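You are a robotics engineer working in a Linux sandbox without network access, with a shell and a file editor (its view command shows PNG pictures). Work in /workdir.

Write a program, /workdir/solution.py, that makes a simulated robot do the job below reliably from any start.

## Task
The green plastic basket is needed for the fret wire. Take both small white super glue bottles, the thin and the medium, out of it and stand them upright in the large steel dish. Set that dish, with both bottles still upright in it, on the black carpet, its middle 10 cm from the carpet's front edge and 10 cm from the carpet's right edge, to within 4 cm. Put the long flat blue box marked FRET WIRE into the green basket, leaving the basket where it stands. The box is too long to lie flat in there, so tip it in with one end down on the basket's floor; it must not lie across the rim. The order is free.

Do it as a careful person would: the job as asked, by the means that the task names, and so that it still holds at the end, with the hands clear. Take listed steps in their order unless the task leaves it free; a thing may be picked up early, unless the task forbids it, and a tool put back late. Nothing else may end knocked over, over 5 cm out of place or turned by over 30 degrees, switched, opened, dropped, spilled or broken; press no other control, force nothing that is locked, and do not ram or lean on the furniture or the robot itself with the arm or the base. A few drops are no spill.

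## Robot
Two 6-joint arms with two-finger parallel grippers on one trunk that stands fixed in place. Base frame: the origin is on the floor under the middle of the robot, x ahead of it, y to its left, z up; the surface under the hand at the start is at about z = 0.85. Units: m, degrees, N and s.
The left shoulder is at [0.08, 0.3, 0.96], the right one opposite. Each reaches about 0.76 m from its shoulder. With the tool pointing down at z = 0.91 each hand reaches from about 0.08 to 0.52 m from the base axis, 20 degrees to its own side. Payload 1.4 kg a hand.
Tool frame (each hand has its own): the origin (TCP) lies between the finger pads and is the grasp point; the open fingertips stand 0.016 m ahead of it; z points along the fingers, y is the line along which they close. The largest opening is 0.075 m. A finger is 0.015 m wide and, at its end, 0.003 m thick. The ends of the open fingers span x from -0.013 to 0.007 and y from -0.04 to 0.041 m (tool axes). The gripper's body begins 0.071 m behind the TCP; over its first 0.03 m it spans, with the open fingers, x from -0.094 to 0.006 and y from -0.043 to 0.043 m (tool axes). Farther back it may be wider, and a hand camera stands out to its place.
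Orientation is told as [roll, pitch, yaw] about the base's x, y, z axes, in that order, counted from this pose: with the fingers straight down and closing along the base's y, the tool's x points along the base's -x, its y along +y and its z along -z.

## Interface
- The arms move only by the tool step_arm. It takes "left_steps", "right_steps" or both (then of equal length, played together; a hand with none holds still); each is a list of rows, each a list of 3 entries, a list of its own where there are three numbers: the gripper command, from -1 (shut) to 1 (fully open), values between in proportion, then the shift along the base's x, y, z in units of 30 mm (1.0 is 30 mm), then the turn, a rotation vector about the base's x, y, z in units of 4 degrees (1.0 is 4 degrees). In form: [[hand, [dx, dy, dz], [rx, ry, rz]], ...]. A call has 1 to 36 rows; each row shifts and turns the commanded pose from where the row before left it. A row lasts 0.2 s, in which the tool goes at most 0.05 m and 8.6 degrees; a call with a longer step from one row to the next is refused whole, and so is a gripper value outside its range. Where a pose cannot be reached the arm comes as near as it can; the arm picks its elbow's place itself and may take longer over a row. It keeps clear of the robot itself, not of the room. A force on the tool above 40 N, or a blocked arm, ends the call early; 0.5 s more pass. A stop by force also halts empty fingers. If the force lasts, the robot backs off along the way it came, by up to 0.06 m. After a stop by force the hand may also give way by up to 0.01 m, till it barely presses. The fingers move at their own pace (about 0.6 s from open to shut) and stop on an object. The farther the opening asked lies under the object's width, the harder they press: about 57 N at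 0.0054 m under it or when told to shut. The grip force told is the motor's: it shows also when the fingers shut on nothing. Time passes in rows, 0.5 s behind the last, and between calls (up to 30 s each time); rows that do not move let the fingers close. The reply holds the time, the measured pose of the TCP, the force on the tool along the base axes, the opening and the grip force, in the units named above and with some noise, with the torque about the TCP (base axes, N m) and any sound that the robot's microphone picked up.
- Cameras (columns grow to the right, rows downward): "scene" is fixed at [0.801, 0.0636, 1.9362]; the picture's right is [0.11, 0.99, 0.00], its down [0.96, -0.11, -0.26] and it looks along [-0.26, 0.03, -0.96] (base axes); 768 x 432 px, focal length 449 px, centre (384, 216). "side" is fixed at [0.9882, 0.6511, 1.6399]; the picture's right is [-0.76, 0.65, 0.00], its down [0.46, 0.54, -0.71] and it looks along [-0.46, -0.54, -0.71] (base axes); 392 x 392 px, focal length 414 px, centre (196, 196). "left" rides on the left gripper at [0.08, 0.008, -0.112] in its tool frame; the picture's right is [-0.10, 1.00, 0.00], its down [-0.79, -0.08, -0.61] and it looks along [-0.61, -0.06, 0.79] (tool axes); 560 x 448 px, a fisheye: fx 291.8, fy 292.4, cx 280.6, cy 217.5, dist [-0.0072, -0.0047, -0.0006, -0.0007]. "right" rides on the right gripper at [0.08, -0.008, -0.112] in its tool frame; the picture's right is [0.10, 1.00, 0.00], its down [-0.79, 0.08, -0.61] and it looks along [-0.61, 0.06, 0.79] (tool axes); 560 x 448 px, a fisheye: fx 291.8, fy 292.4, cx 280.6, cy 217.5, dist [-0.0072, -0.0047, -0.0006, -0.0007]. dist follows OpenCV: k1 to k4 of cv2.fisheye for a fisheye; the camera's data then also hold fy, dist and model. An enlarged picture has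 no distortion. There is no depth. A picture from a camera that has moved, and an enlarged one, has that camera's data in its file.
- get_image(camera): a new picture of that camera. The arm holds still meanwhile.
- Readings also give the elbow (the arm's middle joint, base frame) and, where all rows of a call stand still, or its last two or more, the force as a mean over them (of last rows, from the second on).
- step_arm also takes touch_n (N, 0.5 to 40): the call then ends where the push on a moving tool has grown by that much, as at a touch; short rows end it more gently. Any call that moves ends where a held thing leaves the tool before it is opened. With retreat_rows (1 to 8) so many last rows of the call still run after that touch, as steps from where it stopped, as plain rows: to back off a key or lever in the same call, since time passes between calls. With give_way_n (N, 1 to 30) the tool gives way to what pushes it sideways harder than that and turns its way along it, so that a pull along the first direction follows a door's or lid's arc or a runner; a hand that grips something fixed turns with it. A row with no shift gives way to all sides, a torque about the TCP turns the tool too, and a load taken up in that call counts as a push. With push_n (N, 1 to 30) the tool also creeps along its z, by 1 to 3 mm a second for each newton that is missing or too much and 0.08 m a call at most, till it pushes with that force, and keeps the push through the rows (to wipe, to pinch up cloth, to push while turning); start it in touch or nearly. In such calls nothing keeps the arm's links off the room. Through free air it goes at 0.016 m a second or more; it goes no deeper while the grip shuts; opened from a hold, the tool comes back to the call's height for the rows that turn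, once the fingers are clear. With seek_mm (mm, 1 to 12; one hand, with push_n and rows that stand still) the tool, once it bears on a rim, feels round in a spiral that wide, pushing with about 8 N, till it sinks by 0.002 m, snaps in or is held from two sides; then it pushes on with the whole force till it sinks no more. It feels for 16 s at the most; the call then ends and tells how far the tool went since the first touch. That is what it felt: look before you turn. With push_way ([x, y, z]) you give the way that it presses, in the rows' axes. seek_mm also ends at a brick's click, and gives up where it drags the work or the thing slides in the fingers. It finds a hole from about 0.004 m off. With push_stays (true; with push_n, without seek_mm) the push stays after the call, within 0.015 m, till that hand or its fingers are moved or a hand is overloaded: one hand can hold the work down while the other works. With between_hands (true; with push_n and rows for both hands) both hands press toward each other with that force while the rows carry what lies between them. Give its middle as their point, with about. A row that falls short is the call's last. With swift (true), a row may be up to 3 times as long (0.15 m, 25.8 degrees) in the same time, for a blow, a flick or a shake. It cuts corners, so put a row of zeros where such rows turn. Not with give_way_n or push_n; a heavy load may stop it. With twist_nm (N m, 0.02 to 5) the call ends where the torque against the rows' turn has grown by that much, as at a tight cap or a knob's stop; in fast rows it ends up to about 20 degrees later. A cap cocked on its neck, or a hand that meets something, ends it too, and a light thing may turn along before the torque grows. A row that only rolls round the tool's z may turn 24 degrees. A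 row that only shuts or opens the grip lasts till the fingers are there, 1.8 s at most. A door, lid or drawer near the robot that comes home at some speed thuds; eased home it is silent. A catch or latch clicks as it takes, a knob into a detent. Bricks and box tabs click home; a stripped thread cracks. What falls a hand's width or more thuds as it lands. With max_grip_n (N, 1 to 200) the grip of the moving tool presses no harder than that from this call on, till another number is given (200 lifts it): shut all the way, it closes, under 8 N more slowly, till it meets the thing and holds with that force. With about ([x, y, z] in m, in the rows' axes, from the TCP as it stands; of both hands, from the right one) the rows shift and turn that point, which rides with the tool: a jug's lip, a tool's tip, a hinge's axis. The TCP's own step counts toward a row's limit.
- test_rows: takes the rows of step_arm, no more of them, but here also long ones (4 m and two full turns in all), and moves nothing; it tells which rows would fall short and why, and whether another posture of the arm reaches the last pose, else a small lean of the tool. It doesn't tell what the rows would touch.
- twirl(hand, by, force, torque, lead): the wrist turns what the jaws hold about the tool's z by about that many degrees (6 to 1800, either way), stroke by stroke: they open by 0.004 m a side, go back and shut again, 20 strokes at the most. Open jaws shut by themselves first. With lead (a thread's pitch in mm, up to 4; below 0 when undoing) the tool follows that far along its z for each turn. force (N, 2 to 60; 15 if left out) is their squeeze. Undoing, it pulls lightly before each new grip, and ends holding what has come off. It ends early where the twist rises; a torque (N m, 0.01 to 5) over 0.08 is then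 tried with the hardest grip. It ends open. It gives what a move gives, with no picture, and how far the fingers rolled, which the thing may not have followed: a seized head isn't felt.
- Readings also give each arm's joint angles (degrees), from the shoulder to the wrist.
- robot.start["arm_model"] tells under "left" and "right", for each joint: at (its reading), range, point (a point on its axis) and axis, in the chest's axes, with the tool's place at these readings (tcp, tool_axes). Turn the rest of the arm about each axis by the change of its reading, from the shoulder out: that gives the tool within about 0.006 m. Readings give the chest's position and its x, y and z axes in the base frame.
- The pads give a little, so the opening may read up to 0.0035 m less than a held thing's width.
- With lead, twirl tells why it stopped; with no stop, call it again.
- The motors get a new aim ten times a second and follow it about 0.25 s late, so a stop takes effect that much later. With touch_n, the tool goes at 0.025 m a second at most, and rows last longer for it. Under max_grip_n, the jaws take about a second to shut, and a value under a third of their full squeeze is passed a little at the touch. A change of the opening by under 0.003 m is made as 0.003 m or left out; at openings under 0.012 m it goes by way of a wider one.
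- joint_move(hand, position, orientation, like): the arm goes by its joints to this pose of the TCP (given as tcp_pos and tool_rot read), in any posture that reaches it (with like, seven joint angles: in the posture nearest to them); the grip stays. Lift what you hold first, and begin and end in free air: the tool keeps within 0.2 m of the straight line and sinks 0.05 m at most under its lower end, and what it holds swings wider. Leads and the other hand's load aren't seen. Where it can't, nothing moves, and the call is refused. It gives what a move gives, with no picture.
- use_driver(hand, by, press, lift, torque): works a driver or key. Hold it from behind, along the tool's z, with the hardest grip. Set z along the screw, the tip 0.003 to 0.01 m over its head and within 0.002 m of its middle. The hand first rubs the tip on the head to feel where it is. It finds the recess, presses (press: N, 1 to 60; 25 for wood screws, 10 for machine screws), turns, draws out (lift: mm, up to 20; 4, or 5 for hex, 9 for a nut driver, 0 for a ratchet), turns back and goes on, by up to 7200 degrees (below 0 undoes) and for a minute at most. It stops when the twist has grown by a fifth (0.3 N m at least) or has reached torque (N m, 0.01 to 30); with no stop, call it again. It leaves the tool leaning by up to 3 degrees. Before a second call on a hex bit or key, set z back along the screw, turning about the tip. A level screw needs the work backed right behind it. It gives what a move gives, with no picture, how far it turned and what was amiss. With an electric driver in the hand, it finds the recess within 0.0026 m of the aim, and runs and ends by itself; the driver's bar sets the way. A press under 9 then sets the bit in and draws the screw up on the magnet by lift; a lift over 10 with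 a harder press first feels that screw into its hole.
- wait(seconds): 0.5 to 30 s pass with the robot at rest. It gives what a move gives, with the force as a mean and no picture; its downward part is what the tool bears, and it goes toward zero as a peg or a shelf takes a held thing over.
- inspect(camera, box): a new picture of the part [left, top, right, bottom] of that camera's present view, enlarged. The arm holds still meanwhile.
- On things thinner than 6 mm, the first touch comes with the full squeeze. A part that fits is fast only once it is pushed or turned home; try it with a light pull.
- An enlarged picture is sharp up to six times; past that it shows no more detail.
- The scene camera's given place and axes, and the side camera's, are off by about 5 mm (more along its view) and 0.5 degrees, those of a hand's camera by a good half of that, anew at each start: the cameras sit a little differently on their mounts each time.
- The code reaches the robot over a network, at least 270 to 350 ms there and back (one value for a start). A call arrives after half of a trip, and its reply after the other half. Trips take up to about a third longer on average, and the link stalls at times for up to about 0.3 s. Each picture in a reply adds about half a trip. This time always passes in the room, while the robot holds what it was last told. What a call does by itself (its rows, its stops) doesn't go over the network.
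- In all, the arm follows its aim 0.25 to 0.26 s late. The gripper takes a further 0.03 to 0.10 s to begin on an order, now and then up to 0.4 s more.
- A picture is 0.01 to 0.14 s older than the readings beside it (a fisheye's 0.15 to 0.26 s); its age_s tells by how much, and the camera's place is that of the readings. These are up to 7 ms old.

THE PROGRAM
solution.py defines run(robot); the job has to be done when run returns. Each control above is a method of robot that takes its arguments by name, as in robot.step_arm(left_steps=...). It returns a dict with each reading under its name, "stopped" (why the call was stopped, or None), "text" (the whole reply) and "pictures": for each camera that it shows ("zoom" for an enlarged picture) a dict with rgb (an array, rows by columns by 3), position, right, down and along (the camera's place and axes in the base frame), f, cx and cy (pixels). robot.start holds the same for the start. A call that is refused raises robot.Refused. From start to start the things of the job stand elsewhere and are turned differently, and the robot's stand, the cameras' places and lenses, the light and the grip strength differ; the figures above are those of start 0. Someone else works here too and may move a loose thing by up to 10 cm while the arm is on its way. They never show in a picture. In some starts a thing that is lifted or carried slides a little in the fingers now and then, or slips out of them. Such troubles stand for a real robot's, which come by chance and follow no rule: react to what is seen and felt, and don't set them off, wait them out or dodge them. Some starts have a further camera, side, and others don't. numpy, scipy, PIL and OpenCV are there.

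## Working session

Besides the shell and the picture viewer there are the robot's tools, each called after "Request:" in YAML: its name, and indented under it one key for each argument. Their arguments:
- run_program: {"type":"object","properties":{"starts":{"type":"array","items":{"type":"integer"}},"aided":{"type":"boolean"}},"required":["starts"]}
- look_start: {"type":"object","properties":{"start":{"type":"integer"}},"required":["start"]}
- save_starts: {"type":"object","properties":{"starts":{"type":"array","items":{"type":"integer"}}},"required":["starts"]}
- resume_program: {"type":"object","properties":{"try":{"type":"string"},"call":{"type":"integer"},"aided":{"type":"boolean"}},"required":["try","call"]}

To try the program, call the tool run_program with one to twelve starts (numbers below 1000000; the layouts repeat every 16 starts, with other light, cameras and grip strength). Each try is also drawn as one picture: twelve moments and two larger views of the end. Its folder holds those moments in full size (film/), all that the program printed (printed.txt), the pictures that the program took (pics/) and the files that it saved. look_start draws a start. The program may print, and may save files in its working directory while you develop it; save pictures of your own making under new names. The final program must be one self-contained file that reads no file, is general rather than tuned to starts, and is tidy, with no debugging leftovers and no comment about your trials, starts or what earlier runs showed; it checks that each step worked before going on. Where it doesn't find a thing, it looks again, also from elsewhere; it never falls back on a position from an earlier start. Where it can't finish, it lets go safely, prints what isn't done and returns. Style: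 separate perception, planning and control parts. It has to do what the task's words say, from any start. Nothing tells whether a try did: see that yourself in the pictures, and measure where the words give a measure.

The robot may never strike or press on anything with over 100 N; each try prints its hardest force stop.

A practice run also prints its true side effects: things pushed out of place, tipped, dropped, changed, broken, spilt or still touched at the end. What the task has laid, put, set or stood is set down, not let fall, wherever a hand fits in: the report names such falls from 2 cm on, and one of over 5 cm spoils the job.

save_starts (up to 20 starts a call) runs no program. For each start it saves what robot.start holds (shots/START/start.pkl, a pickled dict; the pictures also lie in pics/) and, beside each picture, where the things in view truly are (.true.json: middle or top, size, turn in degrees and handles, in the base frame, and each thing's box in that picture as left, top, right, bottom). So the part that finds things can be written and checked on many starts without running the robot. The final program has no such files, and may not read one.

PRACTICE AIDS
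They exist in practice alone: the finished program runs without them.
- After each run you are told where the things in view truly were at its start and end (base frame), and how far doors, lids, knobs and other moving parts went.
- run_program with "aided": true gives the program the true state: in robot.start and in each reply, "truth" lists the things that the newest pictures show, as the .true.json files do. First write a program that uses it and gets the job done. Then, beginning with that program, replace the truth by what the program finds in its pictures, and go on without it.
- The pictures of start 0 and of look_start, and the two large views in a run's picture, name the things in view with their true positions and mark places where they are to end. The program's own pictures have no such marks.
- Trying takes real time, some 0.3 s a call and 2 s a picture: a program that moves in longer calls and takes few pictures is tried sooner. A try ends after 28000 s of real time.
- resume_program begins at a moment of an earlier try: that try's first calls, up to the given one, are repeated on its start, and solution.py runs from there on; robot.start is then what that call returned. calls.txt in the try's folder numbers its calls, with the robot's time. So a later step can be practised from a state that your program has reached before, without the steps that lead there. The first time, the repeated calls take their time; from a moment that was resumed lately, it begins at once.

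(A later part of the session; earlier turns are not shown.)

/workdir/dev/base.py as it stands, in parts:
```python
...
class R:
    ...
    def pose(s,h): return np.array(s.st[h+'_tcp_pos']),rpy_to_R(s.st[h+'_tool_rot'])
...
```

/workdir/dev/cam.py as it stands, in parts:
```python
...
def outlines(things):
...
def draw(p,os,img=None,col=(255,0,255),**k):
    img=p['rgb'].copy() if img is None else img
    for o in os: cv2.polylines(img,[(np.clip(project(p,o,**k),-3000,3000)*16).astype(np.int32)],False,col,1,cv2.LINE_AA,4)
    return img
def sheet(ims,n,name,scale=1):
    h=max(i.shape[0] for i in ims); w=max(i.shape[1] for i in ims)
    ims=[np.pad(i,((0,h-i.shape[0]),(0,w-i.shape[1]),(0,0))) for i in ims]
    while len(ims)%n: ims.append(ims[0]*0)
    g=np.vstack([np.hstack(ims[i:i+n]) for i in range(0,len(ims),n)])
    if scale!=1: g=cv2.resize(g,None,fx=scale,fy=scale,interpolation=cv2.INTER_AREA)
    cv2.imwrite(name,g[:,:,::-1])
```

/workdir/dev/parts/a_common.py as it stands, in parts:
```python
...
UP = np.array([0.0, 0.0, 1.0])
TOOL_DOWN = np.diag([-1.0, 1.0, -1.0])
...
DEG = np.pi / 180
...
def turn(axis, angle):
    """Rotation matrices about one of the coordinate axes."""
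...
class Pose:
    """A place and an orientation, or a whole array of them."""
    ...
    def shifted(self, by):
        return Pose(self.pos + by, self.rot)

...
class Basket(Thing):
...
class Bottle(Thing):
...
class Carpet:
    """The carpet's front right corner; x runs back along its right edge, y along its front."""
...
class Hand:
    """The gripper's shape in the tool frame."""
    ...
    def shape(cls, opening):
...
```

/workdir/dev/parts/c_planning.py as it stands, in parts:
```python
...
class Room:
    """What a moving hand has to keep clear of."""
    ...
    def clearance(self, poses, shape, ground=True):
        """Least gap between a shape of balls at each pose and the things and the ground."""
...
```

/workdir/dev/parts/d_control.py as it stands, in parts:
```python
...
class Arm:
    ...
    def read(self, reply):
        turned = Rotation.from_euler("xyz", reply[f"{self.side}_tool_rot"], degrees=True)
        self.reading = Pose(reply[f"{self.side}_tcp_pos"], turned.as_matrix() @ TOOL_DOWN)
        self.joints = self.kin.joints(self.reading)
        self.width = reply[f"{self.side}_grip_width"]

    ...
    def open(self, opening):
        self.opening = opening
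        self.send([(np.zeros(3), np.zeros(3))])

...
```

Request:
run_program:
  starts: [0,3,4,13]
  aided: true

```text
start 0: the program ran to its end; ended at 427 s after 225 calls; force stops 0; side effects: battery box was pushed out of place; picture: runs/006_start0/film.png
truly, at the start (base frame, m): thin super glue bottle middle [0.502, 0.14, 0.883], turned -90.0 degrees; parts dish top [0.523, -0.156, 0.864], turned 4.0 degrees; medium super glue bottle middle [0.502, 0.08, 0.883], turned -90.0 degrees; steel parts dish middle [0.523, -0.156, 0.871], turned 4.0 degrees; black bench carpet top [0.79, 0.3, 0.856], turned -90.0 degrees; fret wire box middle [0.486, 0.401, 0.857], turned 96.0 degrees; used battery box middle [0.502, 0.11, 0.885], turned -90.0 degrees; glue nozzle cap middle [0.502, 0.14, 0.94], turned -90.0 degrees; glue nozzle cap middle [0.502, 0.08, 0.938], turned -90.0 degrees
truly, at the end (base frame, m): thin super glue bottle middle [0.76, 0.199, 0.899], turned -167.0 degrees; parts dish top [0.731, 0.181, 0.87], turned 5.0 degrees; medium super glue bottle middle [0.706, 0.183, 0.899], turned -120.0 degrees; steel parts dish middle [0.731, 0.181, 0.877], turned 5.0 degrees; black bench carpet top [0.79, 0.3, 0.856], turned -90.0 degrees; fret wire box middle [0.566, 0.105, 0.899], turned 13.0 degrees; used battery box middle [0.561, 0.115, 0.885], turned -77.0 degrees
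truly, parts that move: multimeter dial turns from 0 (shut) to 180 (open) degrees: 0 at the start, 0 to 0 on the way, 0 at the end
th 0.0271 err [ 0.0034 -0.0017  0.0021]
   lower 0.002 held up 0.0075
True
down thin s [0.552, -0.137, 0.894] y-167.0 t1 0.864 | medium [0.498, -0.154, 0.893] y-121.0 t0 0.864
survey 6 thin s [0.553, -0.137, 0.893] y-167.0 t0 0.864 | medium [0.498, -0.154, 0.893] y-121.0 t0 0.864 | steel  [0.523, -0.156, 0.871] y4.0 t0 0.85 | fret w [0.486, 0.401, 0.857] y96.0 t0 0.85 | used b [0.561, 0.115, 0.885] y-77.0 t0 0.85
PLAN left merit -2.56 tilt 52.0 [-47.  47.  58.  33.  33.  51.] -> [0.73  0.18  0.856] [-3. 59. 37. 33.  1. 20.] top 0.918
width 0.0039 err [ 0.0028 -0.0048  0.0068] [-1.1 -0.1 -0.4]
shut thin s [0.553, -0.138, 0.895] y-167.0 t2 0.865 | medium [0.499, -0.154, 0.895] y-121.0 t2 0.865 | steel  [0.524, -0.156, 0.872] y5.0 t2 0.849 | glue n [0.554, -0.14, 0.951] y-167.0 t2 0.924 | glue n [0.499, -0.156, 0.95] y-121.0 t2 0.923
lifted thin s [0.546, -0.13, 0.899] y-167.0 t7 0.868 | medium [0.491, -0.146, 0.899] y-121.0 t7 0.868 | steel  [0.515, -0.146, 0.876] y5.0 t7 0.844 | glue n [0.548, -0.136, 0.955] y-167.0 t7 0.927 | glue n [0.493, -0.152, 0.954] y-121.0 t7 0.926
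   yaw 100.0 err [-0.0044  0.0038 -0.0103] [ 1.7  1.6 -0.5]
there thin s [0.751, 0.2, 0.927] y-165.0 t6 0.895 | medium [0.697, 0.182, 0.93] y-120.0 t6 0.899 | steel  [0.72, 0.182, 0.906] y6.0 t6 0.874 | glue n [0.756, 0.197, 0.983] y-165.0 t6 0.955 | glue n [0.702, 0.179, 0.985] y-120.0 t6 0.958
   yaw 100.0 err [-0.0071 -0.0003 -0.0188] [-0.9  3.5  1.1]
   lower 0.002 held up 0.0079
True
down steel  [0.731, 0.18, 0.878] y6.0 t2 0.855
survey 7 thin s [0.76, 0.199, 0.899] y-167.0 t0 0.87 | medium [0.706, 0.183, 0.899] y-120.0 t0 0.87 | steel  [0.731, 0.181, 0.877] y5.0 t0 0.856 | fret w [0.486, 0.401, 0.857] y96.0 t0 0.85 | used b [0.561, 0.115, 0.885] y-77.0 t0 0.85
PLAN left merit -0.44 tilt 20.0 [13. 34. 71. 55. -3. -7.] -> [0.566 0.092 0.901] [-12.  44.  54.  51. -49. -51.] 
   lower 0.002 held up 0.0005
   lower 0.006 held up 0.0044
   lower 0.01 held up 0.0081
True
width 0.0489
lifted fret w [0.485, 0.404, 0.894] y96.0 t0 0.887
   lower 0.002 held up 0.0033
   lower 0.006 held up 0.0061
   lower 0.01 held up 0.0078
True
down fret w [0.568, 0.097, 0.903] y14.0 t33 0.854 | used b [0.561, 0.115, 0.885] y-77.0 t0 0.85
survey 8 thin s [0.76, 0.199, 0.899] y-167.0 t0 0.87 | medium [0.706, 0.183, 0.899] y-120.0 t0 0.87 | steel  [0.731, 0.181, 0.877] y5.0 t0 0.856 | fret w [0.566, 0.105, 0.899] y13.0 t29 0.854 | used b [0.561, 0.115, 0.885] y-77.0 t0 0.85
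dish off goal 0.0014142135623730963

start 3: the program ran to its end; ended at 339 s after 200 calls; force stops 0; side effects: none; picture: runs/006_start3/film.png
truly, at the start (base frame, m): thin super glue bottle middle [0.452, 0.127, 0.883], turned -90.0 degrees; parts dish top [0.492, -0.186, 0.864], turned 12.0 degrees; medium super glue bottle middle [0.452, 0.067, 0.883], turned -90.0 degrees; steel parts dish middle [0.492, -0.186, 0.871], turned 12.0 degrees; black bench carpet top [0.74, 0.25, 0.856], turned -90.0 degrees; fret wire box middle [0.472, 0.317, 0.857], turned -165.0 degrees; used battery box middle [0.452, 0.097, 0.885], turned -90.0 degrees; glue nozzle cap middle [0.452, 0.127, 0.94], turned -90.0 degrees; glue nozzle cap middle [0.452, 0.067, 0.938], turned -90.0 degrees
truly, at the end (base frame, m): thin super glue bottle middle [0.698, 0.1, 0.899], turned -127.0 degrees; parts dish top [0.686, 0.121, 0.87], turned 20.0 degrees; medium super glue bottle middle [0.689, 0.145, 0.899], turned -97.0 degrees; steel parts dish middle [0.686, 0.121, 0.877], turned 20.0 degrees; black bench carpet top [0.74, 0.25, 0.856], turned -90.0 degrees; fret wire box middle [0.454, 0.113, 0.899], turned 177.0 degrees; used battery box middle [0.454, 0.124, 0.885], turned -93.0 degrees
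truly, parts that move: multimeter dial turns from 0 (shut) to 180 (open) degrees: 0 at the start, 0 to 0 on the way, 0 at the end
down thin s [0.497, -0.209, 0.894] y-135.0 t3 0.864 | medium [0.497, -0.163, 0.893] y-105.0 t0 0.864
survey 4 thin s [0.499, -0.209, 0.893] y-135.0 t0 0.864 | medium [0.497, -0.163, 0.893] y-105.0 t0 0.864 | steel  [0.492, -0.186, 0.871] y12.0 t0 0.85 | fret w [0.472, 0.317, 0.857] y-165.0 t0 0.85 | used b [0.454, 0.124, 0.885] y-93.0 t0 0.85
PLAN left merit -1.13 tilt 38.0 [-53.  55.  37.  51. -10. -38.] -> [0.68  0.13  0.856] [-15.  52.  40.  59. -26. -63.] top 0.878
width 0.004 err [ 0.0027 -0.0007  0.0044] [ 0.2 -0.7  0.1]
shut thin s [0.5, -0.209, 0.894] y-136.0 t2 0.864 | medium [0.498, -0.164, 0.894] y-107.0 t2 0.865 | steel  [0.493, -0.186, 0.872] y11.0 t2 0.848 | glue n [0.5, -0.165, 0.95] y-107.0 t2 0.923 | glue n [0.501, -0.21, 0.95] y-136.0 t2 0.923
lifted thin s [0.49, -0.212, 0.9] y-140.0 t6 0.869 | medium [0.492, -0.166, 0.901] y-111.0 t6 0.871 | steel  [0.483, -0.188, 0.879] y7.0 t6 0.848 | glue n [0.497, -0.168, 0.956] y-111.0 t6 0.929 | glue n [0.496, -0.214, 0.956] y-140.0 t6 0.928
   yaw 180.0 err [-0.0055  0.0024 -0.0107] [ 0.9  1.6 -0.2]
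there thin s [0.681, 0.102, 0.906] y-129.0 t6 0.875 | medium [0.674, 0.147, 0.906] y-100.0 t6 0.876 | steel  [0.669, 0.123, 0.885] y18.0 t6 0.854 | glue n [0.68, 0.147, 0.961] y-100.0 t6 0.934 | glue n [0.687, 0.102, 0.962] y-129.0 t6 0.934
   yaw -170.0 err [-0.0074 -0.0032 -0.0065] [-1.1  2.   0.7]
   lower 0.002 held up 0.0051
   lower 0.006 held up 0.0076
True
down steel  [0.685, 0.123, 0.878] y17.0 t1 0.855
survey 5 thin s [0.698, 0.1, 0.899] y-127.0 t0 0.87 | medium [0.689, 0.145, 0.899] y-97.0 t0 0.87 | steel  [0.686, 0.121, 0.877] y20.0 t0 0.856 | fret w [0.472, 0.317, 0.857] y-165.0 t0 0.85 | used b [0.454, 0.124, 0.885] y-93.0 t0 0.85
PLAN left merit -0.22 tilt 10.0 [ -3.  36.  68.  73.  -9. -71.] -> [0.453 0.1   0.901] [-18.  29.  69.  67. -44. -70.] 
   lower 0.002 held up 0.0043
   lower 0.006 held up 0.0037
   lower 0.01 held up 0.0074
True
width 0.0492
lifted fret w [0.475, 0.317, 0.897] y-165.0 t0 0.89
   lower 0.002 held up -0.0
   lower 0.006 held up 0.0038
   lower 0.01 held up 0.0064
   lower 0.014 held up 0.0081
True
down fret w [0.453, 0.101, 0.903] y177.0 t33 0.854 | used b [0.454, 0.124, 0.885] y-93.0 t0 0.85
survey 6 thin s [0.698, 0.1, 0.899] y-127.0 t0 0.87 | medium [0.689, 0.145, 0.899] y-97.0 t0 0.87 | steel  [0.686, 0.121, 0.877] y20.0 t0 0.856 | fret w [0.454, 0.113, 0.899] y177.0 t29 0.854 | used b [0.454, 0.124, 0.885] y-93.0 t0 0.85
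dish off goal 0.010816653826392039

start 4: the program crashed; ended at 336 s after 184 calls; force stops 1, the hardest at 40 N; side effects: glue tipped; battery box was pushed out of place; picture: runs/006_start4/film.png
truly, at the start (base frame, m): thin super glue bottle middle [0.452, 0.117, 0.883], turned -90.0 degrees; parts dish top [0.488, -0.188, 0.864], turned -38.0 degrees; medium super glue bottle middle [0.452, 0.057, 0.883], turned -90.0 degrees; steel parts dish middle [0.488, -0.188, 0.871], turned -38.0 degrees; black bench carpet top [0.74, 0.35, 0.856], turned -90.0 degrees; fret wire box middle [0.459, 0.398, 0.857], turned 169.0 degrees; used battery box middle [0.452, 0.087, 0.885], turned -90.0 degrees; glue nozzle cap middle [0.452, 0.117, 0.94], turned -90.0 degrees; glue nozzle cap middle [0.452, 0.057, 0.938], turned -90.0 degrees
truly, at the end (base frame, m): thin super glue bottle middle [0.534, 0.202, 0.883], turned -62.0 degrees; parts dish top [0.488, -0.188, 0.864], turned -38.0 degrees; medium super glue bottle middle [0.465, -0.181, 0.893], turned -133.0 degrees; steel parts dish middle [0.488, -0.188, 0.871], turned -38.0 degrees; black bench carpet top [0.74, 0.35, 0.856], turned -90.0 degrees; fret wire box middle [0.459, 0.398, 0.857], turned 169.0 degrees; used battery box middle [0.523, 0.169, 0.885], turned -87.0 degrees
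dium [0.521, 0.137, 0.883] y-80.0 t0 0.854 | steel  [0.488, -0.188, 0.871] y-38.0 t0 0.85 | fret w [0.459, 0.398, 0.857] y169.0 t0 0.85 | used b [0.518, 0.164, 0.885] y-80.0 t0 0.85
survey 6 thin s [0.525, 0.197, 0.883] y-53.0 t46 0.85 | medium [0.521, 0.136, 0.883] y-80.0 t0 0.854 | steel  [0.488, -0.188, 0.871] y-38.0 t0 0.85 | fret w [0.459, 0.398, 0.857] y169.0 t0 0.85 | used b [0.518, 0.162, 0.885] y-79.0 t0 0.85
PLAN left merit -1.80 tilt 45.0 [-24.  24.  90.  23.  16.  17.] -> [ 0.459 -0.188  0.864] [-50.  56.  34.  45.  -3.  -3.] 
SETBACK moved
setback thin s [0.504, 0.173, 0.883] y-32.0 t46 0.85 | medium [0.523, 0.115, 0.883] y-58.0 t0 0.854 | steel  [0.488, -0.188, 0.871] y-38.0 t0 0.85 | fret w [0.459, 0.398, 0.857] y169.0 t0 0.85 | used b [0.51, 0.138, 0.885] y-57.0 t0 0.85
survey 7 thin s [0.534, 0.202, 0.883] y-61.0 t46 0.85 | medium [0.523, 0.145, 0.883] y-88.0 t0 0.854 | steel  [0.488, -0.188, 0.871] y-38.0 t0 0.85 | fret w [0.459, 0.398, 0.857] y169.0 t0 0.85 | used b [0.523, 0.169, 0.885] y-87.0 t0 0.85
PLAN left merit -1.50 tilt 45.0 [-22.  24.  91.  22.  13.  14.] -> [ 0.459 -0.188  0.864] [-51.  56.  34.  45.   1.   1.] 
width 0.0279 err [0.0013 0.0008 0.0003]
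   lower 0.002 held up 0.0073
True
down thin s [0.534, 0.202, 0.883] y-62.0 t46 0.849 | medium [0.464, -0.18, 0.894] y-133.0 t1 0.865
survey 8 thin s [0.534, 0.202, 0.883] y-62.0 t46 0.849 | medium [0.465, -0.181, 0.893] y-133.0 t0 0.864 | steel  [0.488, -0.188, 0.871] y-38.0 t0 0.85 | fret w [0.459, 0.398, 0.857] y169.0 t0 0.85 | used b [0.523, 0.169, 0.885] y-87.0 t0 0.85
Traceback (most recent call last):
  File "solution.py", line 914, in run
    if not job.step(): break
           ~~~~~~~~^^
  File "solution.py", line 902, in step
    s.move_bottle(min(todo,key=lambda b:length(b.xy-s.dish.xy)),kf)
    ~~~~~~~~~~~~~^^^^^^^^^^^^^^^^^^^^^^^^^^^^^^^^^^^^^^^^^^^^^^^^^^
  File "solution.py", line 853, in move_bottle
    plan=plan_bottle(s.kins,s.room,bottle,s.dish,keep_free); s.tell(plan); arm=s.arms[plan.side]
                                                             ~~~~~~^^^^^^
  File "solution.py", line 850, in tell
    a=plan.start@plan.grip; b=plan.goal@plan.grip; k=s.kins[plan.side]
      ^^^^^^^^^^
AttributeError: 'NoneType' object has no attribute 'start'

start 13: the program crashed; ended at 306 s after 163 calls; force stops 0; side effects: battery box was pushed out of place; picture: runs/006_start13/film.png
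truly, at the start (base frame, m): thin super glue bottle middle [0.502, 0.064, 0.883], turned -90.0 degrees; parts dish top [0.526, -0.225, 0.864], turned -166.0 degrees; medium super glue bottle middle [0.502, 0.004, 0.883], turned -90.0 degrees; steel parts dish middle [0.526, -0.225, 0.871], turned -166.0 degrees; black bench carpet top [0.79, 0.15, 0.856], turned -90.0 degrees; fret wire box middle [0.553, 0.217, 0.857], turned -140.0 degrees; used battery box middle [0.502, 0.034, 0.885], turned -90.0 degrees; glue nozzle cap middle [0.502, 0.064, 0.94], turned -90.0 degrees; glue nozzle cap middle [0.502, 0.004, 0.938], turned -90.0 degrees
truly, at the end (base frame, m): thin super glue bottle middle [0.558, 0.112, 0.883], turned -111.0 degrees; parts dish top [0.523, -0.224, 0.864], turned -170.0 degrees; medium super glue bottle middle [0.55, -0.229, 0.893], turned -108.0 degrees; steel parts dish middle [0.523, -0.224, 0.871], turned -170.0 degrees; black bench carpet top [0.79, 0.15, 0.856], turned -90.0 degrees; fret wire box middle [0.553, 0.217, 0.857], turned -140.0 degrees; used battery box middle [0.556, 0.063, 0.885], turned -86.0 degrees
0 0.85 | fret w [0.553, 0.217, 0.857] y-140.0 t0 0.85 | used b [0.51, 0.059, 0.885] y-93.0 t0 0.85
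PLAN right merit -2.32 tilt 50.0 [ 45.  46.  54.  47. -40. -46.] -> [ 0.555 -0.225  0.864] [ 16.  27.  86.  26. -30. -29.] 
width 0.0279 err [0.0009 0.0013 0.0017]
   lower 0.002 held up 0.0088
True
down thin s [0.508, 0.082, 0.883] y-88.0 t0 0.854 | medium [0.555, -0.226, 0.895] y-104.0 t7 0.864
survey 4 thin s [0.508, 0.082, 0.883] y-88.0 t0 0.854 | medium [0.553, -0.228, 0.893] y-104.0 t0 0.864 | steel  [0.526, -0.225, 0.871] y-166.0 t0 0.85 | fret w [0.553, 0.217, 0.857] y-140.0 t0 0.85 | used b [0.508, 0.049, 0.885] y-88.0 t0 0.85
PLAN right merit -1.72 tilt 55.0 [32. 51. 50. 41. 42. 40.] -> [ 0.512 -0.2    0.864] [ 26.  32.  76.  53. -53. -66.] 
width 0.0 err [-0.0005  0.0049 -0.0073]
   lower 0.002 held up -0.0016
   lower 0.006 held up 0.0008
   lower 0.01 held up 0.0004
   lower 0.014 held up 0.0011
   lower 0.018 held up 0.0008
   lower 0.022 held up 0.0024
   lower 0.026 held up 0.0029
False
down thin s [0.516, 0.114, 0.883] y-112.0 t0 0.854 | medium [0.553, -0.228, 0.893] y-104.0 t0 0.864
survey 5 thin s [0.516, 0.114, 0.883] y-112.0 t0 0.854 | medium [0.55, -0.229, 0.893] y-108.0 t0 0.864 | steel  [0.523, -0.224, 0.871] y-170.0 t0 0.85 | fret w [0.553, 0.217, 0.857] y-140.0 t0 0.85 | used b [0.512, 0.066, 0.885] y-88.0 t0 0.85
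PLAN left merit -2.52 tilt 55.0 [-29.  23.  98.   8.  26.  20.] -> [ 0.518 -0.195  0.864] [-47.  61.  31.  33.  -3.  -2.] 
SETBACK moved
setback thin s [0.558, 0.112, 0.883] y-111.0 t0 0.854 | medium [0.55, -0.229, 0.893] y-108.0 t0 0.864 | steel  [0.523, -0.224, 0.871] y-170.0 t0 0.85 | fret w [0.553, 0.217, 0.857] y-140.0 t0 0.85 | used b [0.556, 0.063, 0.885] y-86.0 t0 0.85
survey 6 thin s [0.558, 0.112, 0.883] y-111.0 t0 0.854 | medium [0.55, -0.229, 0.893] y-108.0 t0 0.864 | steel  [0.523, -0.224, 0.871] y-170.0 t0 0.85 | fret w [0.553, 0.217, 0.857] y-140.0 t0 0.85 | used b [0.556, 0.063, 0.885] y-86.0 t0 0.85
Traceback (most recent call last):
  File "solution.py", line 914, in run
    if not job.step(): break
           ~~~~~~~~^^
  File "solution.py", line 900, in step
    t=final.start@final.grip; sh=Hand.shape(DISH_OPENING)
      ^^^^^^^^^^^
AttributeError: 'NoneType' object has no attribute 'start'
```

```bash
cd /workdir; for s in 0 4; do echo == $s; grep -v "lower\|^True" runs/006_start$s/printed.txt | sed -e 's/| steel[^|]*|/|/; s/| fret w[^|]*|/|/' | cut -c1-200 | head -22; done
```

```text
== 0
survey 0 thin s [0.502, 0.14, 0.883] y-90.0 t0 0.854 | medium [0.502, 0.08, 0.883] y-90.0 t0 0.854 | used b [0.502, 0.11, 0.885] y-90.0 t0 0.85
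PLAN left merit -2.02 tilt 45.0 [-26.  24.  91.  20.  -3.  -3.] -> [ 0.528 -0.127  0.864] [-42.  58.  32.  46.  -2.  -2.] 
SETBACK moved
setback thin s [0.521, 0.134, 0.883] y-82.0 t0 0.854 | medium [0.53, 0.075, 0.883] y-82.0 t0 0.854 | used b [0.526, 0.104, 0.885] y-82.0 t0 0.85
survey 1 thin s [0.519, 0.135, 0.883] y-81.0 t0 0.854 | medium [0.528, 0.076, 0.883] y-81.0 t0 0.854 | used b [0.522, 0.106, 0.885] y-81.0 t0 0.85
PLAN left merit -2.04 tilt 45.0 [-26.  29.  84.  23.   4.   4.] -> [ 0.528 -0.127  0.864] [-42.  58.  32.  46.  -2.  -2.] 
SETBACK moved
setback thin s [0.537, 0.131, 0.883] y-72.0 t0 0.854 | medium [0.555, 0.074, 0.883] y-72.0 t0 0.854 | used b [0.546, 0.102, 0.885] y-72.0 t0 0.85
survey 2 thin s [0.531, 0.133, 0.883] y-71.0 t0 0.854 | medium [0.549, 0.076, 0.883] y-71.0 t0 0.854 | used b [0.538, 0.105, 0.885] y-71.0 t0 0.85
PLAN left merit -2.04 tilt 45.0 [-26.  33.  77.  25.   7.   7.] -> [ 0.518 -0.127  0.864] [-42.  55.  36.  44.  -6.  -6.] 
SETBACK moved
setback thin s [0.545, 0.128, 0.883] y-62.0 t0 0.854 | medium [0.572, 0.075, 0.883] y-62.0 t0 0.854 | used b [0.557, 0.101, 0.885] y-62.0 t0 0.85
survey 3 thin s [0.545, 0.128, 0.883] y-62.0 t0 0.854 | medium [0.572, 0.075, 0.883] y-62.0 t0 0.854 | used b [0.557, 0.101, 0.885] y-62.0 t0 0.85
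PLAN left merit -1.98 tilt 45.0 [-28.  39.  66.  33.  18.  19.] -> [ 0.494 -0.156  0.864] [-44.  57.  32.  47. -11. -11.] 
SETBACK moved
setback thin s [0.535, 0.098, 0.883] y-44.0 t0 0.854 | medium [0.577, 0.057, 0.883] y-43.0 t0 0.854 | used b [0.554, 0.077, 0.885] y-42.0 t0 0.85
survey 4 thin s [0.559, 0.144, 0.883] y-76.0 t0 0.854 | medium [0.572, 0.086, 0.883] y-76.0 t0 0.854 | used b [0.563, 0.115, 0.885] y-75.0 t0 0.85
PLAN left merit -1.98 tilt 45.0 [-24.  36.  71.  27.   6.   6.] -> [ 0.494 -0.156  0.864] [-44.  57.  32.  47. -11. -11.] 
width 0.0278 err [ 0.0009 -0.0018  0.0021]
down thin s [0.567, 0.143, 0.883] y-68.0 t0 0.854 | medium [0.498, -0.154, 0.893] y-121.0 t0 0.864
survey 5 thin s [0.567, 0.143, 0.883] y-68.0 t0 0.854 | medium [0.498, -0.154, 0.893] y-121.0 t0 0.864 | used b [0.561, 0.114, 0.885] y-76.0 t0 0.85
PLAN left merit -3.47 tilt 55.0 [-27.  36.  75.  29.  41.  38.] -> [ 0.545 -0.137  0.864] [-37.  60.  32.  38. -27. -21.] 
== 4
survey 0 thin s [0.452, 0.117, 0.883] y-90.0 t0 0.854 | medium [0.452, 0.057, 0.883] y-90.0 t0 0.854 | used b [0.452, 0.087, 0.885] y-90.0 t0 0.85
PLAN right merit -1.58 tilt 35.0 [38. 45. 51. 59. 25. 42.] -> [ 0.517 -0.188  0.864] [ 20.  32.  70.  56. -28. -49.] 
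SETBACK the right arm stopped in row 2 (right hand): the arm was blocked (hand on something outside); the commanded pose is now the measured one
setback thin s [0.455, 0.166, 0.883] y-74.0 t0 0.854 | medium [0.47, 0.108, 0.883] y-74.0 t0 0.854 | used b [0.462, 0.137, 0.885] y-74.0 t0 0.85
survey 1 thin s [0.465, 0.154, 0.883] y-71.0 t0 0.854 | medium [0.481, 0.101, 0.883] y-71.0 t0 0.854 | used b [0.474, 0.125, 0.885] y-70.0 t0 0.85
PLAN left merit -1.66 tilt 45.0 [-33.  24.  88.  33.  31.  37.] -> [ 0.459 -0.188  0.864] [-51.  56.  34.  45.   1.   1.] 
SETBACK moved
setback thin s [0.486, 0.157, 0.883] y-61.0 t0 0.854 | medium [0.51, 0.107, 0.883] y-61.0 t0 0.854 | used b [0.499, 0.13, 0.885] y-60.0 t0 0.85
survey 2 thin s [0.468, 0.179, 0.885] y-34.0 t37 0.851 | medium [0.48, 0.115, 0.883] y-61.0 t0 0.854 | used b [0.469, 0.139, 0.885] y-60.0 t0 0.85
PLAN left merit -1.84 tilt 45.0 [-32.  24.  88.  36.  33.  41.] -> [ 0.459 -0.188  0.864] [-50.  56.  34.  45.  -3.  -3.] 
SETBACK moved
setback thin s [0.508, 0.184, 0.885] y-35.0 t37 0.85 | medium [0.521, 0.12, 0.883] y-61.0 t0 0.854 | used b [0.51, 0.143, 0.885] y-60.0 t0 0.85
survey 3 thin s [0.485, 0.181, 0.885] y-36.0 t38 0.85 | medium [0.497, 0.117, 0.883] y-62.0 t0 0.854 | used b [0.486, 0.141, 0.885] y-62.0 t0 0.85
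PLAN left merit -1.73 tilt 45.0 [-31.  26.  85.  35.  32.  39.] -> [ 0.459 -0.188  0.864] [-50.  56.  34.  45.  -3.  -3.] 
SETBACK moved
setback thin s [0.51, 0.185, 0.885] y-37.0 t38 0.85 | medium [0.522, 0.12, 0.883] y-63.0 t0 0.854 | used b [0.511, 0.144, 0.885] y-62.0 t0 0.85
survey 4 thin s [0.511, 0.185, 0.884] y-38.0 t39 0.85 | medium [0.522, 0.121, 0.883] y-64.0 t0 0.854 | used b [0.511, 0.145, 0.885] y-63.0 t0 0.85
PLAN left merit -1.72 tilt 45.0 [-28.  29.  81.  34.  30.  34.] -> [ 0.459 -0.188  0.864] [-50.  56.  34.  45.  -3.  -3.] 
SETBACK moved
setback thin s [0.496, 0.158, 0.884] y-16.0 t39 0.85 | medium [0.529, 0.102, 0.883] y-43.0 t0 0.854 | used b [0.511, 0.121, 0.885] y-42.0 t0 0.85
survey 5 thin s [0.533, 0.204, 0.884] y-59.0 t42 0.85 | medium [0.522, 0.141, 0.883] y-85.0 t0 0.854 | used b [0.521, 0.167, 0.885] y-84.0 t0 0.85
PLAN left merit -1.78 tilt 45.0 [-22.  23.  91.  21.  12.  12.] -> [ 0.459 -0.188  0.864] [-50.  56.  34.  45.  -3.  -3.] 
```

View /workdir/runs/006_start4/film.png

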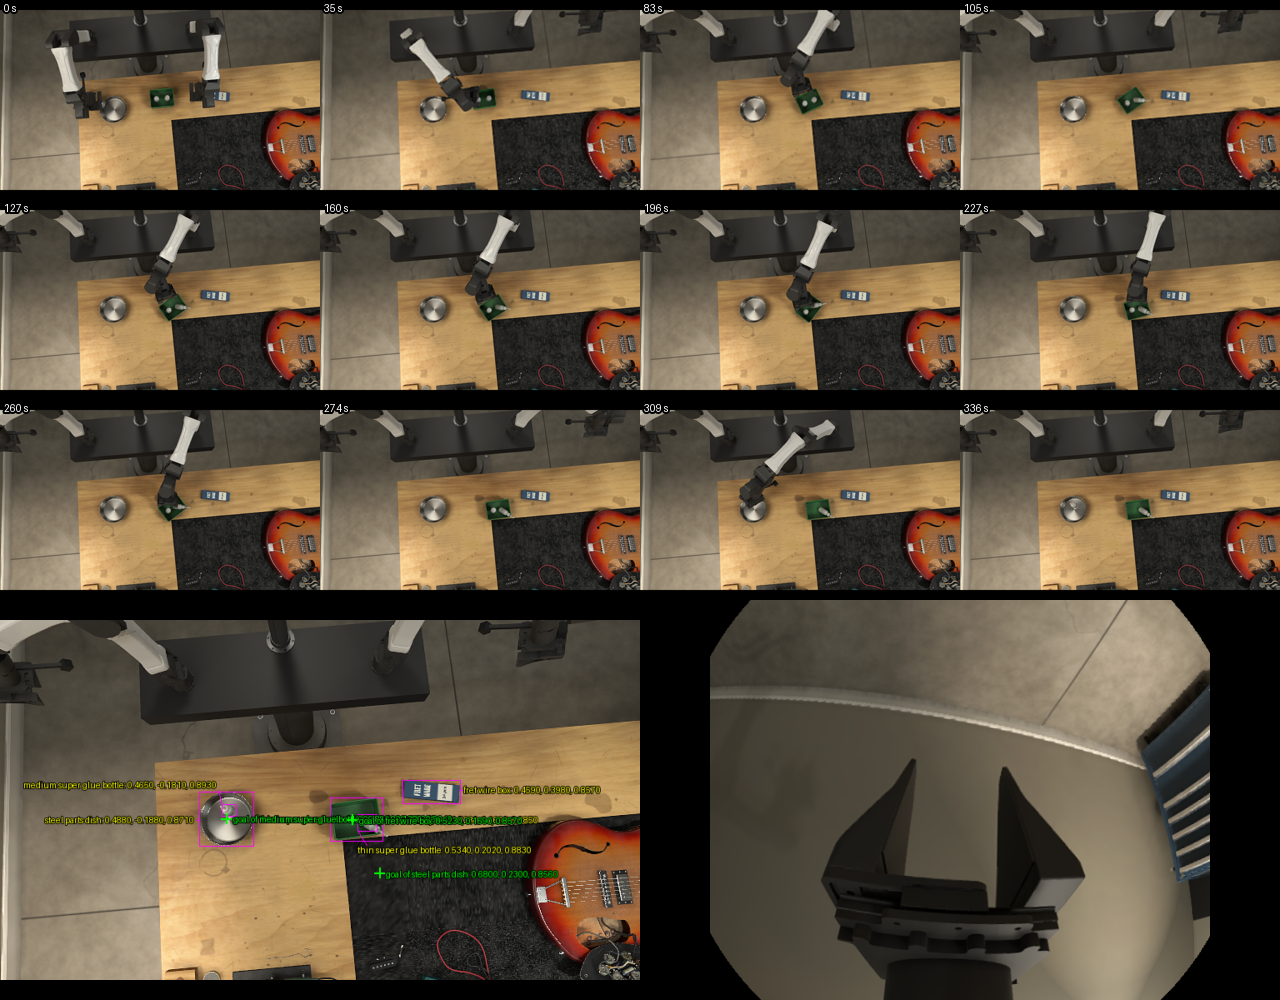

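```bash
cd /workdir; cat dev/cam.py; cat > dev/v1.py <<'E'
import pickle,sys,cv2,numpy as np
L=pickle.load(open(sys.argv[1]+'/log.pkl','rb'))
for i,e in enumerate(L[:int(sys.argv[2])]):
    b=[t for t in e['truth'] if t['name']=='used battery box'] if e['truth'] else []
    print(i,e['tag'],b[0]['centre'] if b else '', e.get('reading',[np.zeros(1)])[0].round(3))
E
python dev/v1.py runs/006_start0 20; head -30 runs/006_start0/calls.txt | cut -c1-150
```

```text
import numpy as np, cv2
from scipy.spatial.transform import Rotation as Rot
def project(p,X,pos=None,M=None):
    if M is None: M=np.array([p['right'],p['down'],p['along']])
    if pos is None: pos=p['position']
    c=(np.asarray(X,float)-pos)@M.T
    if p.get('model')=='fisheye':
        r=np.hypot(c[...,0],c[...,1]); th=np.arctan2(r,c[...,2]); k=p['dist']
        td=th*(1+k[0]*th**2+k[1]*th**4+k[2]*th**6+k[3]*th**8); s=td/np.maximum(r,1e-9)
        return np.stack([p['cx']+p['f']*c[...,0]*s,p['cy']+p['fy']*c[...,1]*s],-1)
    return np.stack([p['cx']+p['f']*c[...,0]/c[...,2],p['cy']+p['f']*c[...,1]/c[...,2]],-1)
def rect(c,l,w,yaw,z,n=20):
    P=np.array([[-1,-1],[1,-1],[1,1],[-1,1],[-1,-1]])*[l/2,w/2]
    P=np.concatenate([np.linspace(P[i],P[i+1],n) for i in range(4)])
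    a=np.radians(yaw); P=P@np.array([[np.cos(a),np.sin(a)],[-np.sin(a),np.cos(a)]])+c[:2]
    return np.c_[P,np.full(len(P),z)]
def circ(c,r,z,n=60):
    a=np.linspace(0,2*np.pi,n); return np.c_[c[0]+r*np.cos(a),c[1]+r*np.sin(a),np.full(n,z)]
def outlines(things):
    o=[]
    for t in things:
        if 'centre' not in t: continue
        c=np.array(t['centre']); f=t['foot_top_z']
        if 'battery' in t['name'] or 'fret' in t['name']: o+=[rect(c,*t['size'][:2],t['yaw'],z) for z in f]
        elif 'dish' in t['name']: o+=[circ(c,0.074,f[1])]
        elif 'bottle' in t['name']: o+=[circ(c,0.014,z) for z in f]
        elif 'cap' in t['name']: o+=[circ(c,0.002,f[1])]
    return o
def draw(p,os,img=None,col=(255,0,255),**k):
    img=p['rgb'].copy() if img is None else img
    for o in os: cv2.polylines(img,[(np.clip(project(p,o,**k),-3000,3000)*16).astype(np.int32)],False,col,1,cv2.LINE_AA,4)
    return img
def sheet(ims,n,name,scale=1):
    h=max(i.shape[0] for i in ims); w=max(i.shape[1] for i in ims)
    ims=[np.pad(i,((0,h-i.shape[0]),(0,w-i.shape[1]),(0,0))) for i in ims]
    while len(ims)%n: ims.append(ims[0]*0)
    g=np.vstack([np.hstack(ims[i:i+n]) for i in range(0,len(ims),n)])
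    if scale!=1: g=cv2.resize(g,None,fx=scale,fy=scale,interpolation=cv2.INTER_AREA)
    cv2.imwrite(name,g[:,:,::-1])
0 scene survey 0 [0.502, 0.11, 0.885] [0.]
1 zoom 0 basket [0.502, 0.11, 0.885] [0.]
2 zoom 0 dish [0.502, 0.11, 0.885] [0.]
3 zoom 0 box [0.502, 0.11, 0.885] [0.]
4 hand bottle pre [0.502, 0.11, 0.885] [0.448 0.111 0.952]
5 hand bottle pre2 [0.526, 0.104, 0.885] [0.473 0.097 0.921]
6 scene setback [0.526, 0.104, 0.885] [0.]
7 hand setback [0.526, 0.104, 0.885] [0.473 0.097 0.921]
8 scene survey 1 [0.522, 0.106, 0.885] [0.]
9 zoom 1 basket [0.522, 0.106, 0.885] [0.]
10 zoom 1 dish [0.522, 0.106, 0.885] [0.]
11 zoom 1 box [0.522, 0.106, 0.885] [0.]
12 hand bottle pre [0.522, 0.106, 0.885] [0.471 0.099 0.95 ]
13 hand bottle pre2 [0.546, 0.102, 0.885] [0.496 0.089 0.916]
14 scene setback [0.546, 0.102, 0.885] [0.]
15 hand setback [0.546, 0.102, 0.885] [0.496 0.089 0.916]
16 scene survey 2 [0.538, 0.105, 0.885] [0.]
17 zoom 2 basket [0.538, 0.105, 0.885] [0.]
18 zoom 2 dish [0.538, 0.105, 0.885] [0.]
19 zoom 2 box [0.538, 0.105, 0.885] [0.]
1 1.5 s step_arm
2 3.2 s step_arm
3 8.4 s step_arm
4 13.7 s step_arm
5 14.1 s get_image
6 14.8 s inspect
7 15.3 s inspect
8 15.8 s inspect
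9 25.5 s step_arm
10 33.2 s step_arm
11 33.6 s get_image
12 34.2 s get_image
13 36.3 s step_arm
14 38.0 s step_arm
15 39.2 s step_arm
16 40.5 s step_arm
17 40.9 s get_image
18 41.4 s get_image
19 41.9 s get_image
20 42.5 s get_image
21 43.0 s get_image
22 44.8 s step_arm
23 46.2 s step_arm
24 53.7 s step_arm
25 54.0 s get_image
26 54.6 s inspect
27 55.1 s inspect
28 55.7 s inspect
29 65.7 s step_arm
30 73.8 s step_arm
```

```bash
cd /workdir; cat > dev/v2.py <<'E'
import pickle,sys,cv2,numpy as np
sys.path.insert(0,'dev'); from cam import *
L=pickle.load(open(sys.argv[1]+'/log.pkl','rb'))
ims=[]
for i in map(int,sys.argv[2:]):
    e=L[i]; ims.append(draw(e['pic'],outlines(e['truth'])))
sheet(ims,2,'pics/v.png')
E
python dev/v2.py runs/006_start0 4 5 12 13
```

```text
(no output)
```

View /workdir/pics/v.png

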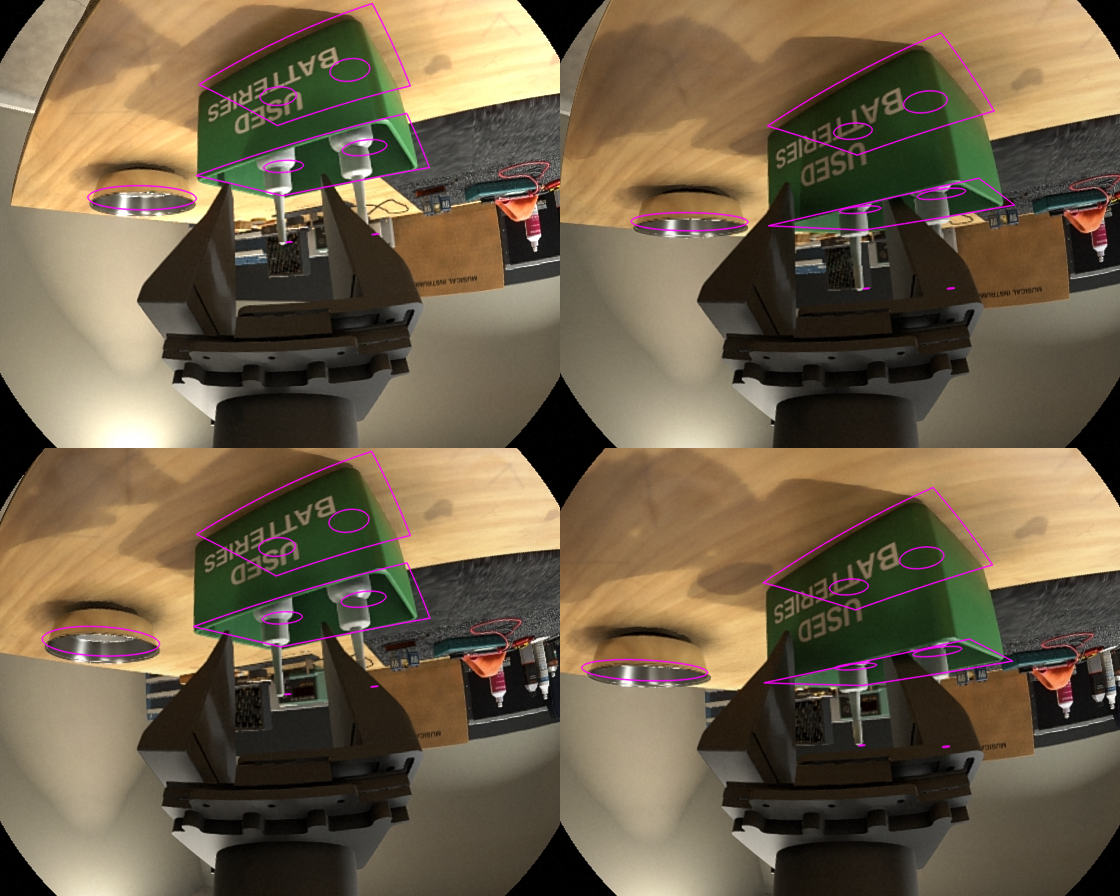

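```bash
cd /workdir/dev; cat t5.py; cat > t7.py <<'E'
import sys
exec(open('parts/a_common.py').read()+open('parts/c_planning.py').read())
np.set_printoptions(linewidth=200)
basket=Basket(Pose([0,0,.85],turn(Z,np.pi/2)))
b1=Bottle(Pose([0,0.03,.854])); b2=Bottle(Pose([0,-0.03,.854]))
carpet=Carpet(Pose([5,5,.856]))
H=np.arange(-90,91,10)
for zg,op in((0.04,0.048),(0.049,0.042)):
  for name,room in(('first',Room(carpet,[basket,b2])),('second',Room(carpet,[basket]))):
    print(name,zg,op); print('   ',' '.join('%3d'%h for h in H))
    for p in range(15,61,5):
        g=Pose(zg*UP,turn(Z,H*DEG)@turn(Y,-p*DEG)@TOOL_DOWN); t=b1.pose@g
        c=np.min([room.clearance(t.shifted(h*UP),Hand.shape(op)) for h in np.arange(0,0.06,0.004)],0)
        print('%3d'%p,' '.join('%3d'%round(x*1000) for x in c))
E
python t7.py
```

```text
import sys,json,pickle,time; sys.path.insert(0,'..')
from solution import *
np.set_printoptions(precision=3,suppress=True,linewidth=200)
for n in map(int,sys.argv[1:]):
    st=pickle.load(open(f'../shots/{n}/start.pkl','rb')); st['truth']=json.load(open(f'../shots/{n}/pics/000_scene.true.json'))['things']
    class Rb: start=st
    j=Job(Rb); t0=time.time(); print('== start',n,'dish',j.dish.xy,'basket',j.basket.xy,'goal',j.carpet.goal)
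    final=plan_dish_to_goal(j.kins,j.room.without(*j.bottles),j.dish,[])
    if final: print('direct',end=' '); j.tell(final)
    s=plan_dish_staging(j.kins,j.room,j.dish,j.bottles,j.bare())
    if s and final and s.merit-0.3<final.merit+loading_merit(j.kins,j.dish.pose.pos): print('  (staging %.2f)'%s.merit); s=None
    if s:
        print('stage ',end=' '); j.tell(s); d=Dish(s.goal); j.room=Room(j.carpet,j.room.without(j.dish).things+[d]); j.dish=d
        final=plan_dish_to_goal(j.kins,j.room.without(*j.bottles),j.dish,[])
    if not final: continue
    t=final.start@final.grip; sh=Hand.shape(DISH_OPENING)
    kf=np.vstack([balls(x.place(sh[:,:3]),sh[:,3]) for x in (t,dish_hover(t))]); load=[]
    for b in sorted(j.bottles,key=lambda b:length(b.xy-j.dish.xy)):
        p=plan_bottle(j.kins,j.room,b,j.dish,kf); print('bottle',end=' '); j.tell(p); load.append(Bottle(p.goal)); j.room=Room(j.carpet,j.room.without(b).things+load[-1:])
    final=plan_dish_to_goal(j.kins,j.room,j.dish,load); print('final ',end=' '); j.tell(final)
    mv=final.goal@final.start.inverse()
    j.room=Room(j.carpet,j.room.without(j.dish,*load).things+[Dish(final.goal)]+[Bottle(mv@b.pose) for b in load])
    print('box   ',end=' '); j.tell(plan_box(j.kins,j.room,j.box,j.basket)); print('time %.1f'%(time.time()-t0))
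first 0.04 0.048
    -90 -80 -70 -60 -50 -40 -30 -20 -10   0  10  20  30  40  50  60  70  80  90
 15  12  11   8   5   2   0  -2  -2  -3  -2  -4  -5  -5  -5  -3  -1   3   7  12
 20  12   9   5   2   0  -1  -2  -3  -3  -2  -3  -4  -4  -3  -1   2   5   9  12
 25  11   7   3   0  -1  -2  -3  -4  -3  -2  -2  -2  -2  -1   1   4   8   9  12
 30   8   4   0  -3  -3  -3  -4  -4  -3  -2  -1  -1  -1  -3  -5  -1   4   7   7
 35   6   1  -3  -5  -5  -4  -5  -5  -5  -4  -1   0   1  -3 -11  -7  -3   0   0
 40   3  -1  -6  -6  -4  -5  -5  -5  -7  -4   0   0   1  -2 -11 -13  -8  -5  -6
 45   1  -4  -7  -5  -4  -5  -6  -6  -7  -4   0   1   2  -3 -10 -13 -13  -9 -11
 50  -1  -5  -6  -3  -5  -6  -6  -6  -7  -4   0  -1  -2  -2 -11 -12 -12 -11 -17
 55  -2  -7  -4  -5  -5  -6  -6  -6  -7  -5  -4  -5  -5  -5  -9 -14 -12  -9 -12
 60  -4  -6  -4  -9  -6  -5  -5  -7  -7  -7  -7  -7  -5  -5  -9  -9 -12 -11 -16
second 0.04 0.048
    -90 -80 -70 -60 -50 -40 -30 -20 -10   0  10  20  30  40  50  60  70  80  90
 15  12  11   8   5   2   0  -2  -2  -3  -2  -4  -5  -5  -5  -3  -1   3   7  12
 20  12   9   5   2   0  -1  -2  -3  -3  -2  -3  -4  -4  -3  -1   2   5   9  12
 25  11   7   3   0  -1  -2  -3  -4  -3  -2  -2  -2  -2  -1   1   4   8   9  12
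 30   8   4   0  -3  -3  -3  -4  -4  -3  -2  -1  -1  -1   1   3   6   7   9  11
 35   6   1  -3  -5  -5  -4  -5  -5  -5  -4  -1   0   1   2   5   5   6   8  11
 40   3  -1  -6  -6  -4  -5  -5  -5  -7  -4   0   0   1   3   3   4   5   8  11
 45   1  -4  -7  -5  -4  -5  -6  -6  -7  -4   0   1   2   2   2   2   3   6  11
 50  -1  -5  -6  -3  -5  -6  -6  -6  -7  -4   0  -1  -2  -2  -2  -1   0   4   9
 55  -2  -7  -4  -5  -5  -6  -6  -6  -7  -5  -4  -5  -5  -5  -5  -5  -3   2   8
 60  -4  -6  -4  -9  -6  -5  -5  -7  -7  -7  -7  -7  -5  -5  -6  -9  -4   1   8
first 0.049 0.042
    -90 -80 -70 -60 -50 -40 -30 -20 -10   0  10  20  30  40  50  60  70  80  90
 15  17  15  11   8   5   3   2   1   1   2   2   1   0   1   3   5   8  10  14
 20  16  14  10   6   4   2   1   0   1   2   2   1   1   2   4   6   9  13  16
 25  15  12   8   5   2   1   0  -1   0   1   2   1   2   3   5   7  10  14  16
 30  13   9   7   4   1  -1  -1  -1   0   1   2   2   2   2   1   4   7  10  10
 35  10   7   5   2   0  -2  -2  -2  -1   1   2   2   3   0  -4  -3   0   3   3
 40   7   4   3   1  -1  -2  -3  -2  -1   1   3   3   4   0  -8  -9  -7  -4  -5
 45   4   1   0   0  -2  -3  -3  -3  -1   1   3   4   5   3  -7 -13 -13  -9 -11
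 50   1  -2  -2  -2  -3  -4  -4  -3  -2   0   3   4   4   2  -4 -10 -12 -11 -17
 55  -2  -4  -4  -2  -4  -4  -4  -4  -4  -1   4   4   3   1  -6 -12  -8  -9 -12
 60  -4  -7  -4  -2  -4  -5  -5  -5  -6  -1   0   0   0   0  -6 -11 -12 -11 -13
second 0.049 0.042
    -90 -80 -70 -60 -50 -40 -30 -20 -10   0  10  20  30  40  50  60  70  80  90
 15  17  15  11   8   5   3   2   1   1   2   2   1   0   1   3   5   8  10  14
 20  16  14  10   6   4   2   1   0   1   2   2   1   1   2   4   6   9  13  16
 25  15  12   8   5   2   1   0  -1   0   1   2   1   2   3   5   7  10  14  16
 30  13   9   7   4   1  -1  -1  -1   0   1   2   2   2   4   6   8  12  15  16
 35  10   7   5   2   0  -2  -2  -2  -1   1   2   2   3   5   7  10  12  14  16
 40   7   4   3   1  -1  -2  -3  -2  -1   1   3   3   4   6   7   9  10  13  16
 45   4   1   0   0  -2  -3  -3  -3  -1   1   3   4   5   5   6   7   9  11  15
 50   1  -2  -2  -2  -3  -4  -4  -3  -2   0   3   4   4   4   4   5   7  10  14
 55  -2  -4  -4  -2  -4  -4  -4  -4  -4  -1   4   4   3   2   2   4   6   9  14
 60  -4  -7  -4  -2  -4  -5  -5  -5  -6  -1   0   0   0   0   0   1   2   7  13
```

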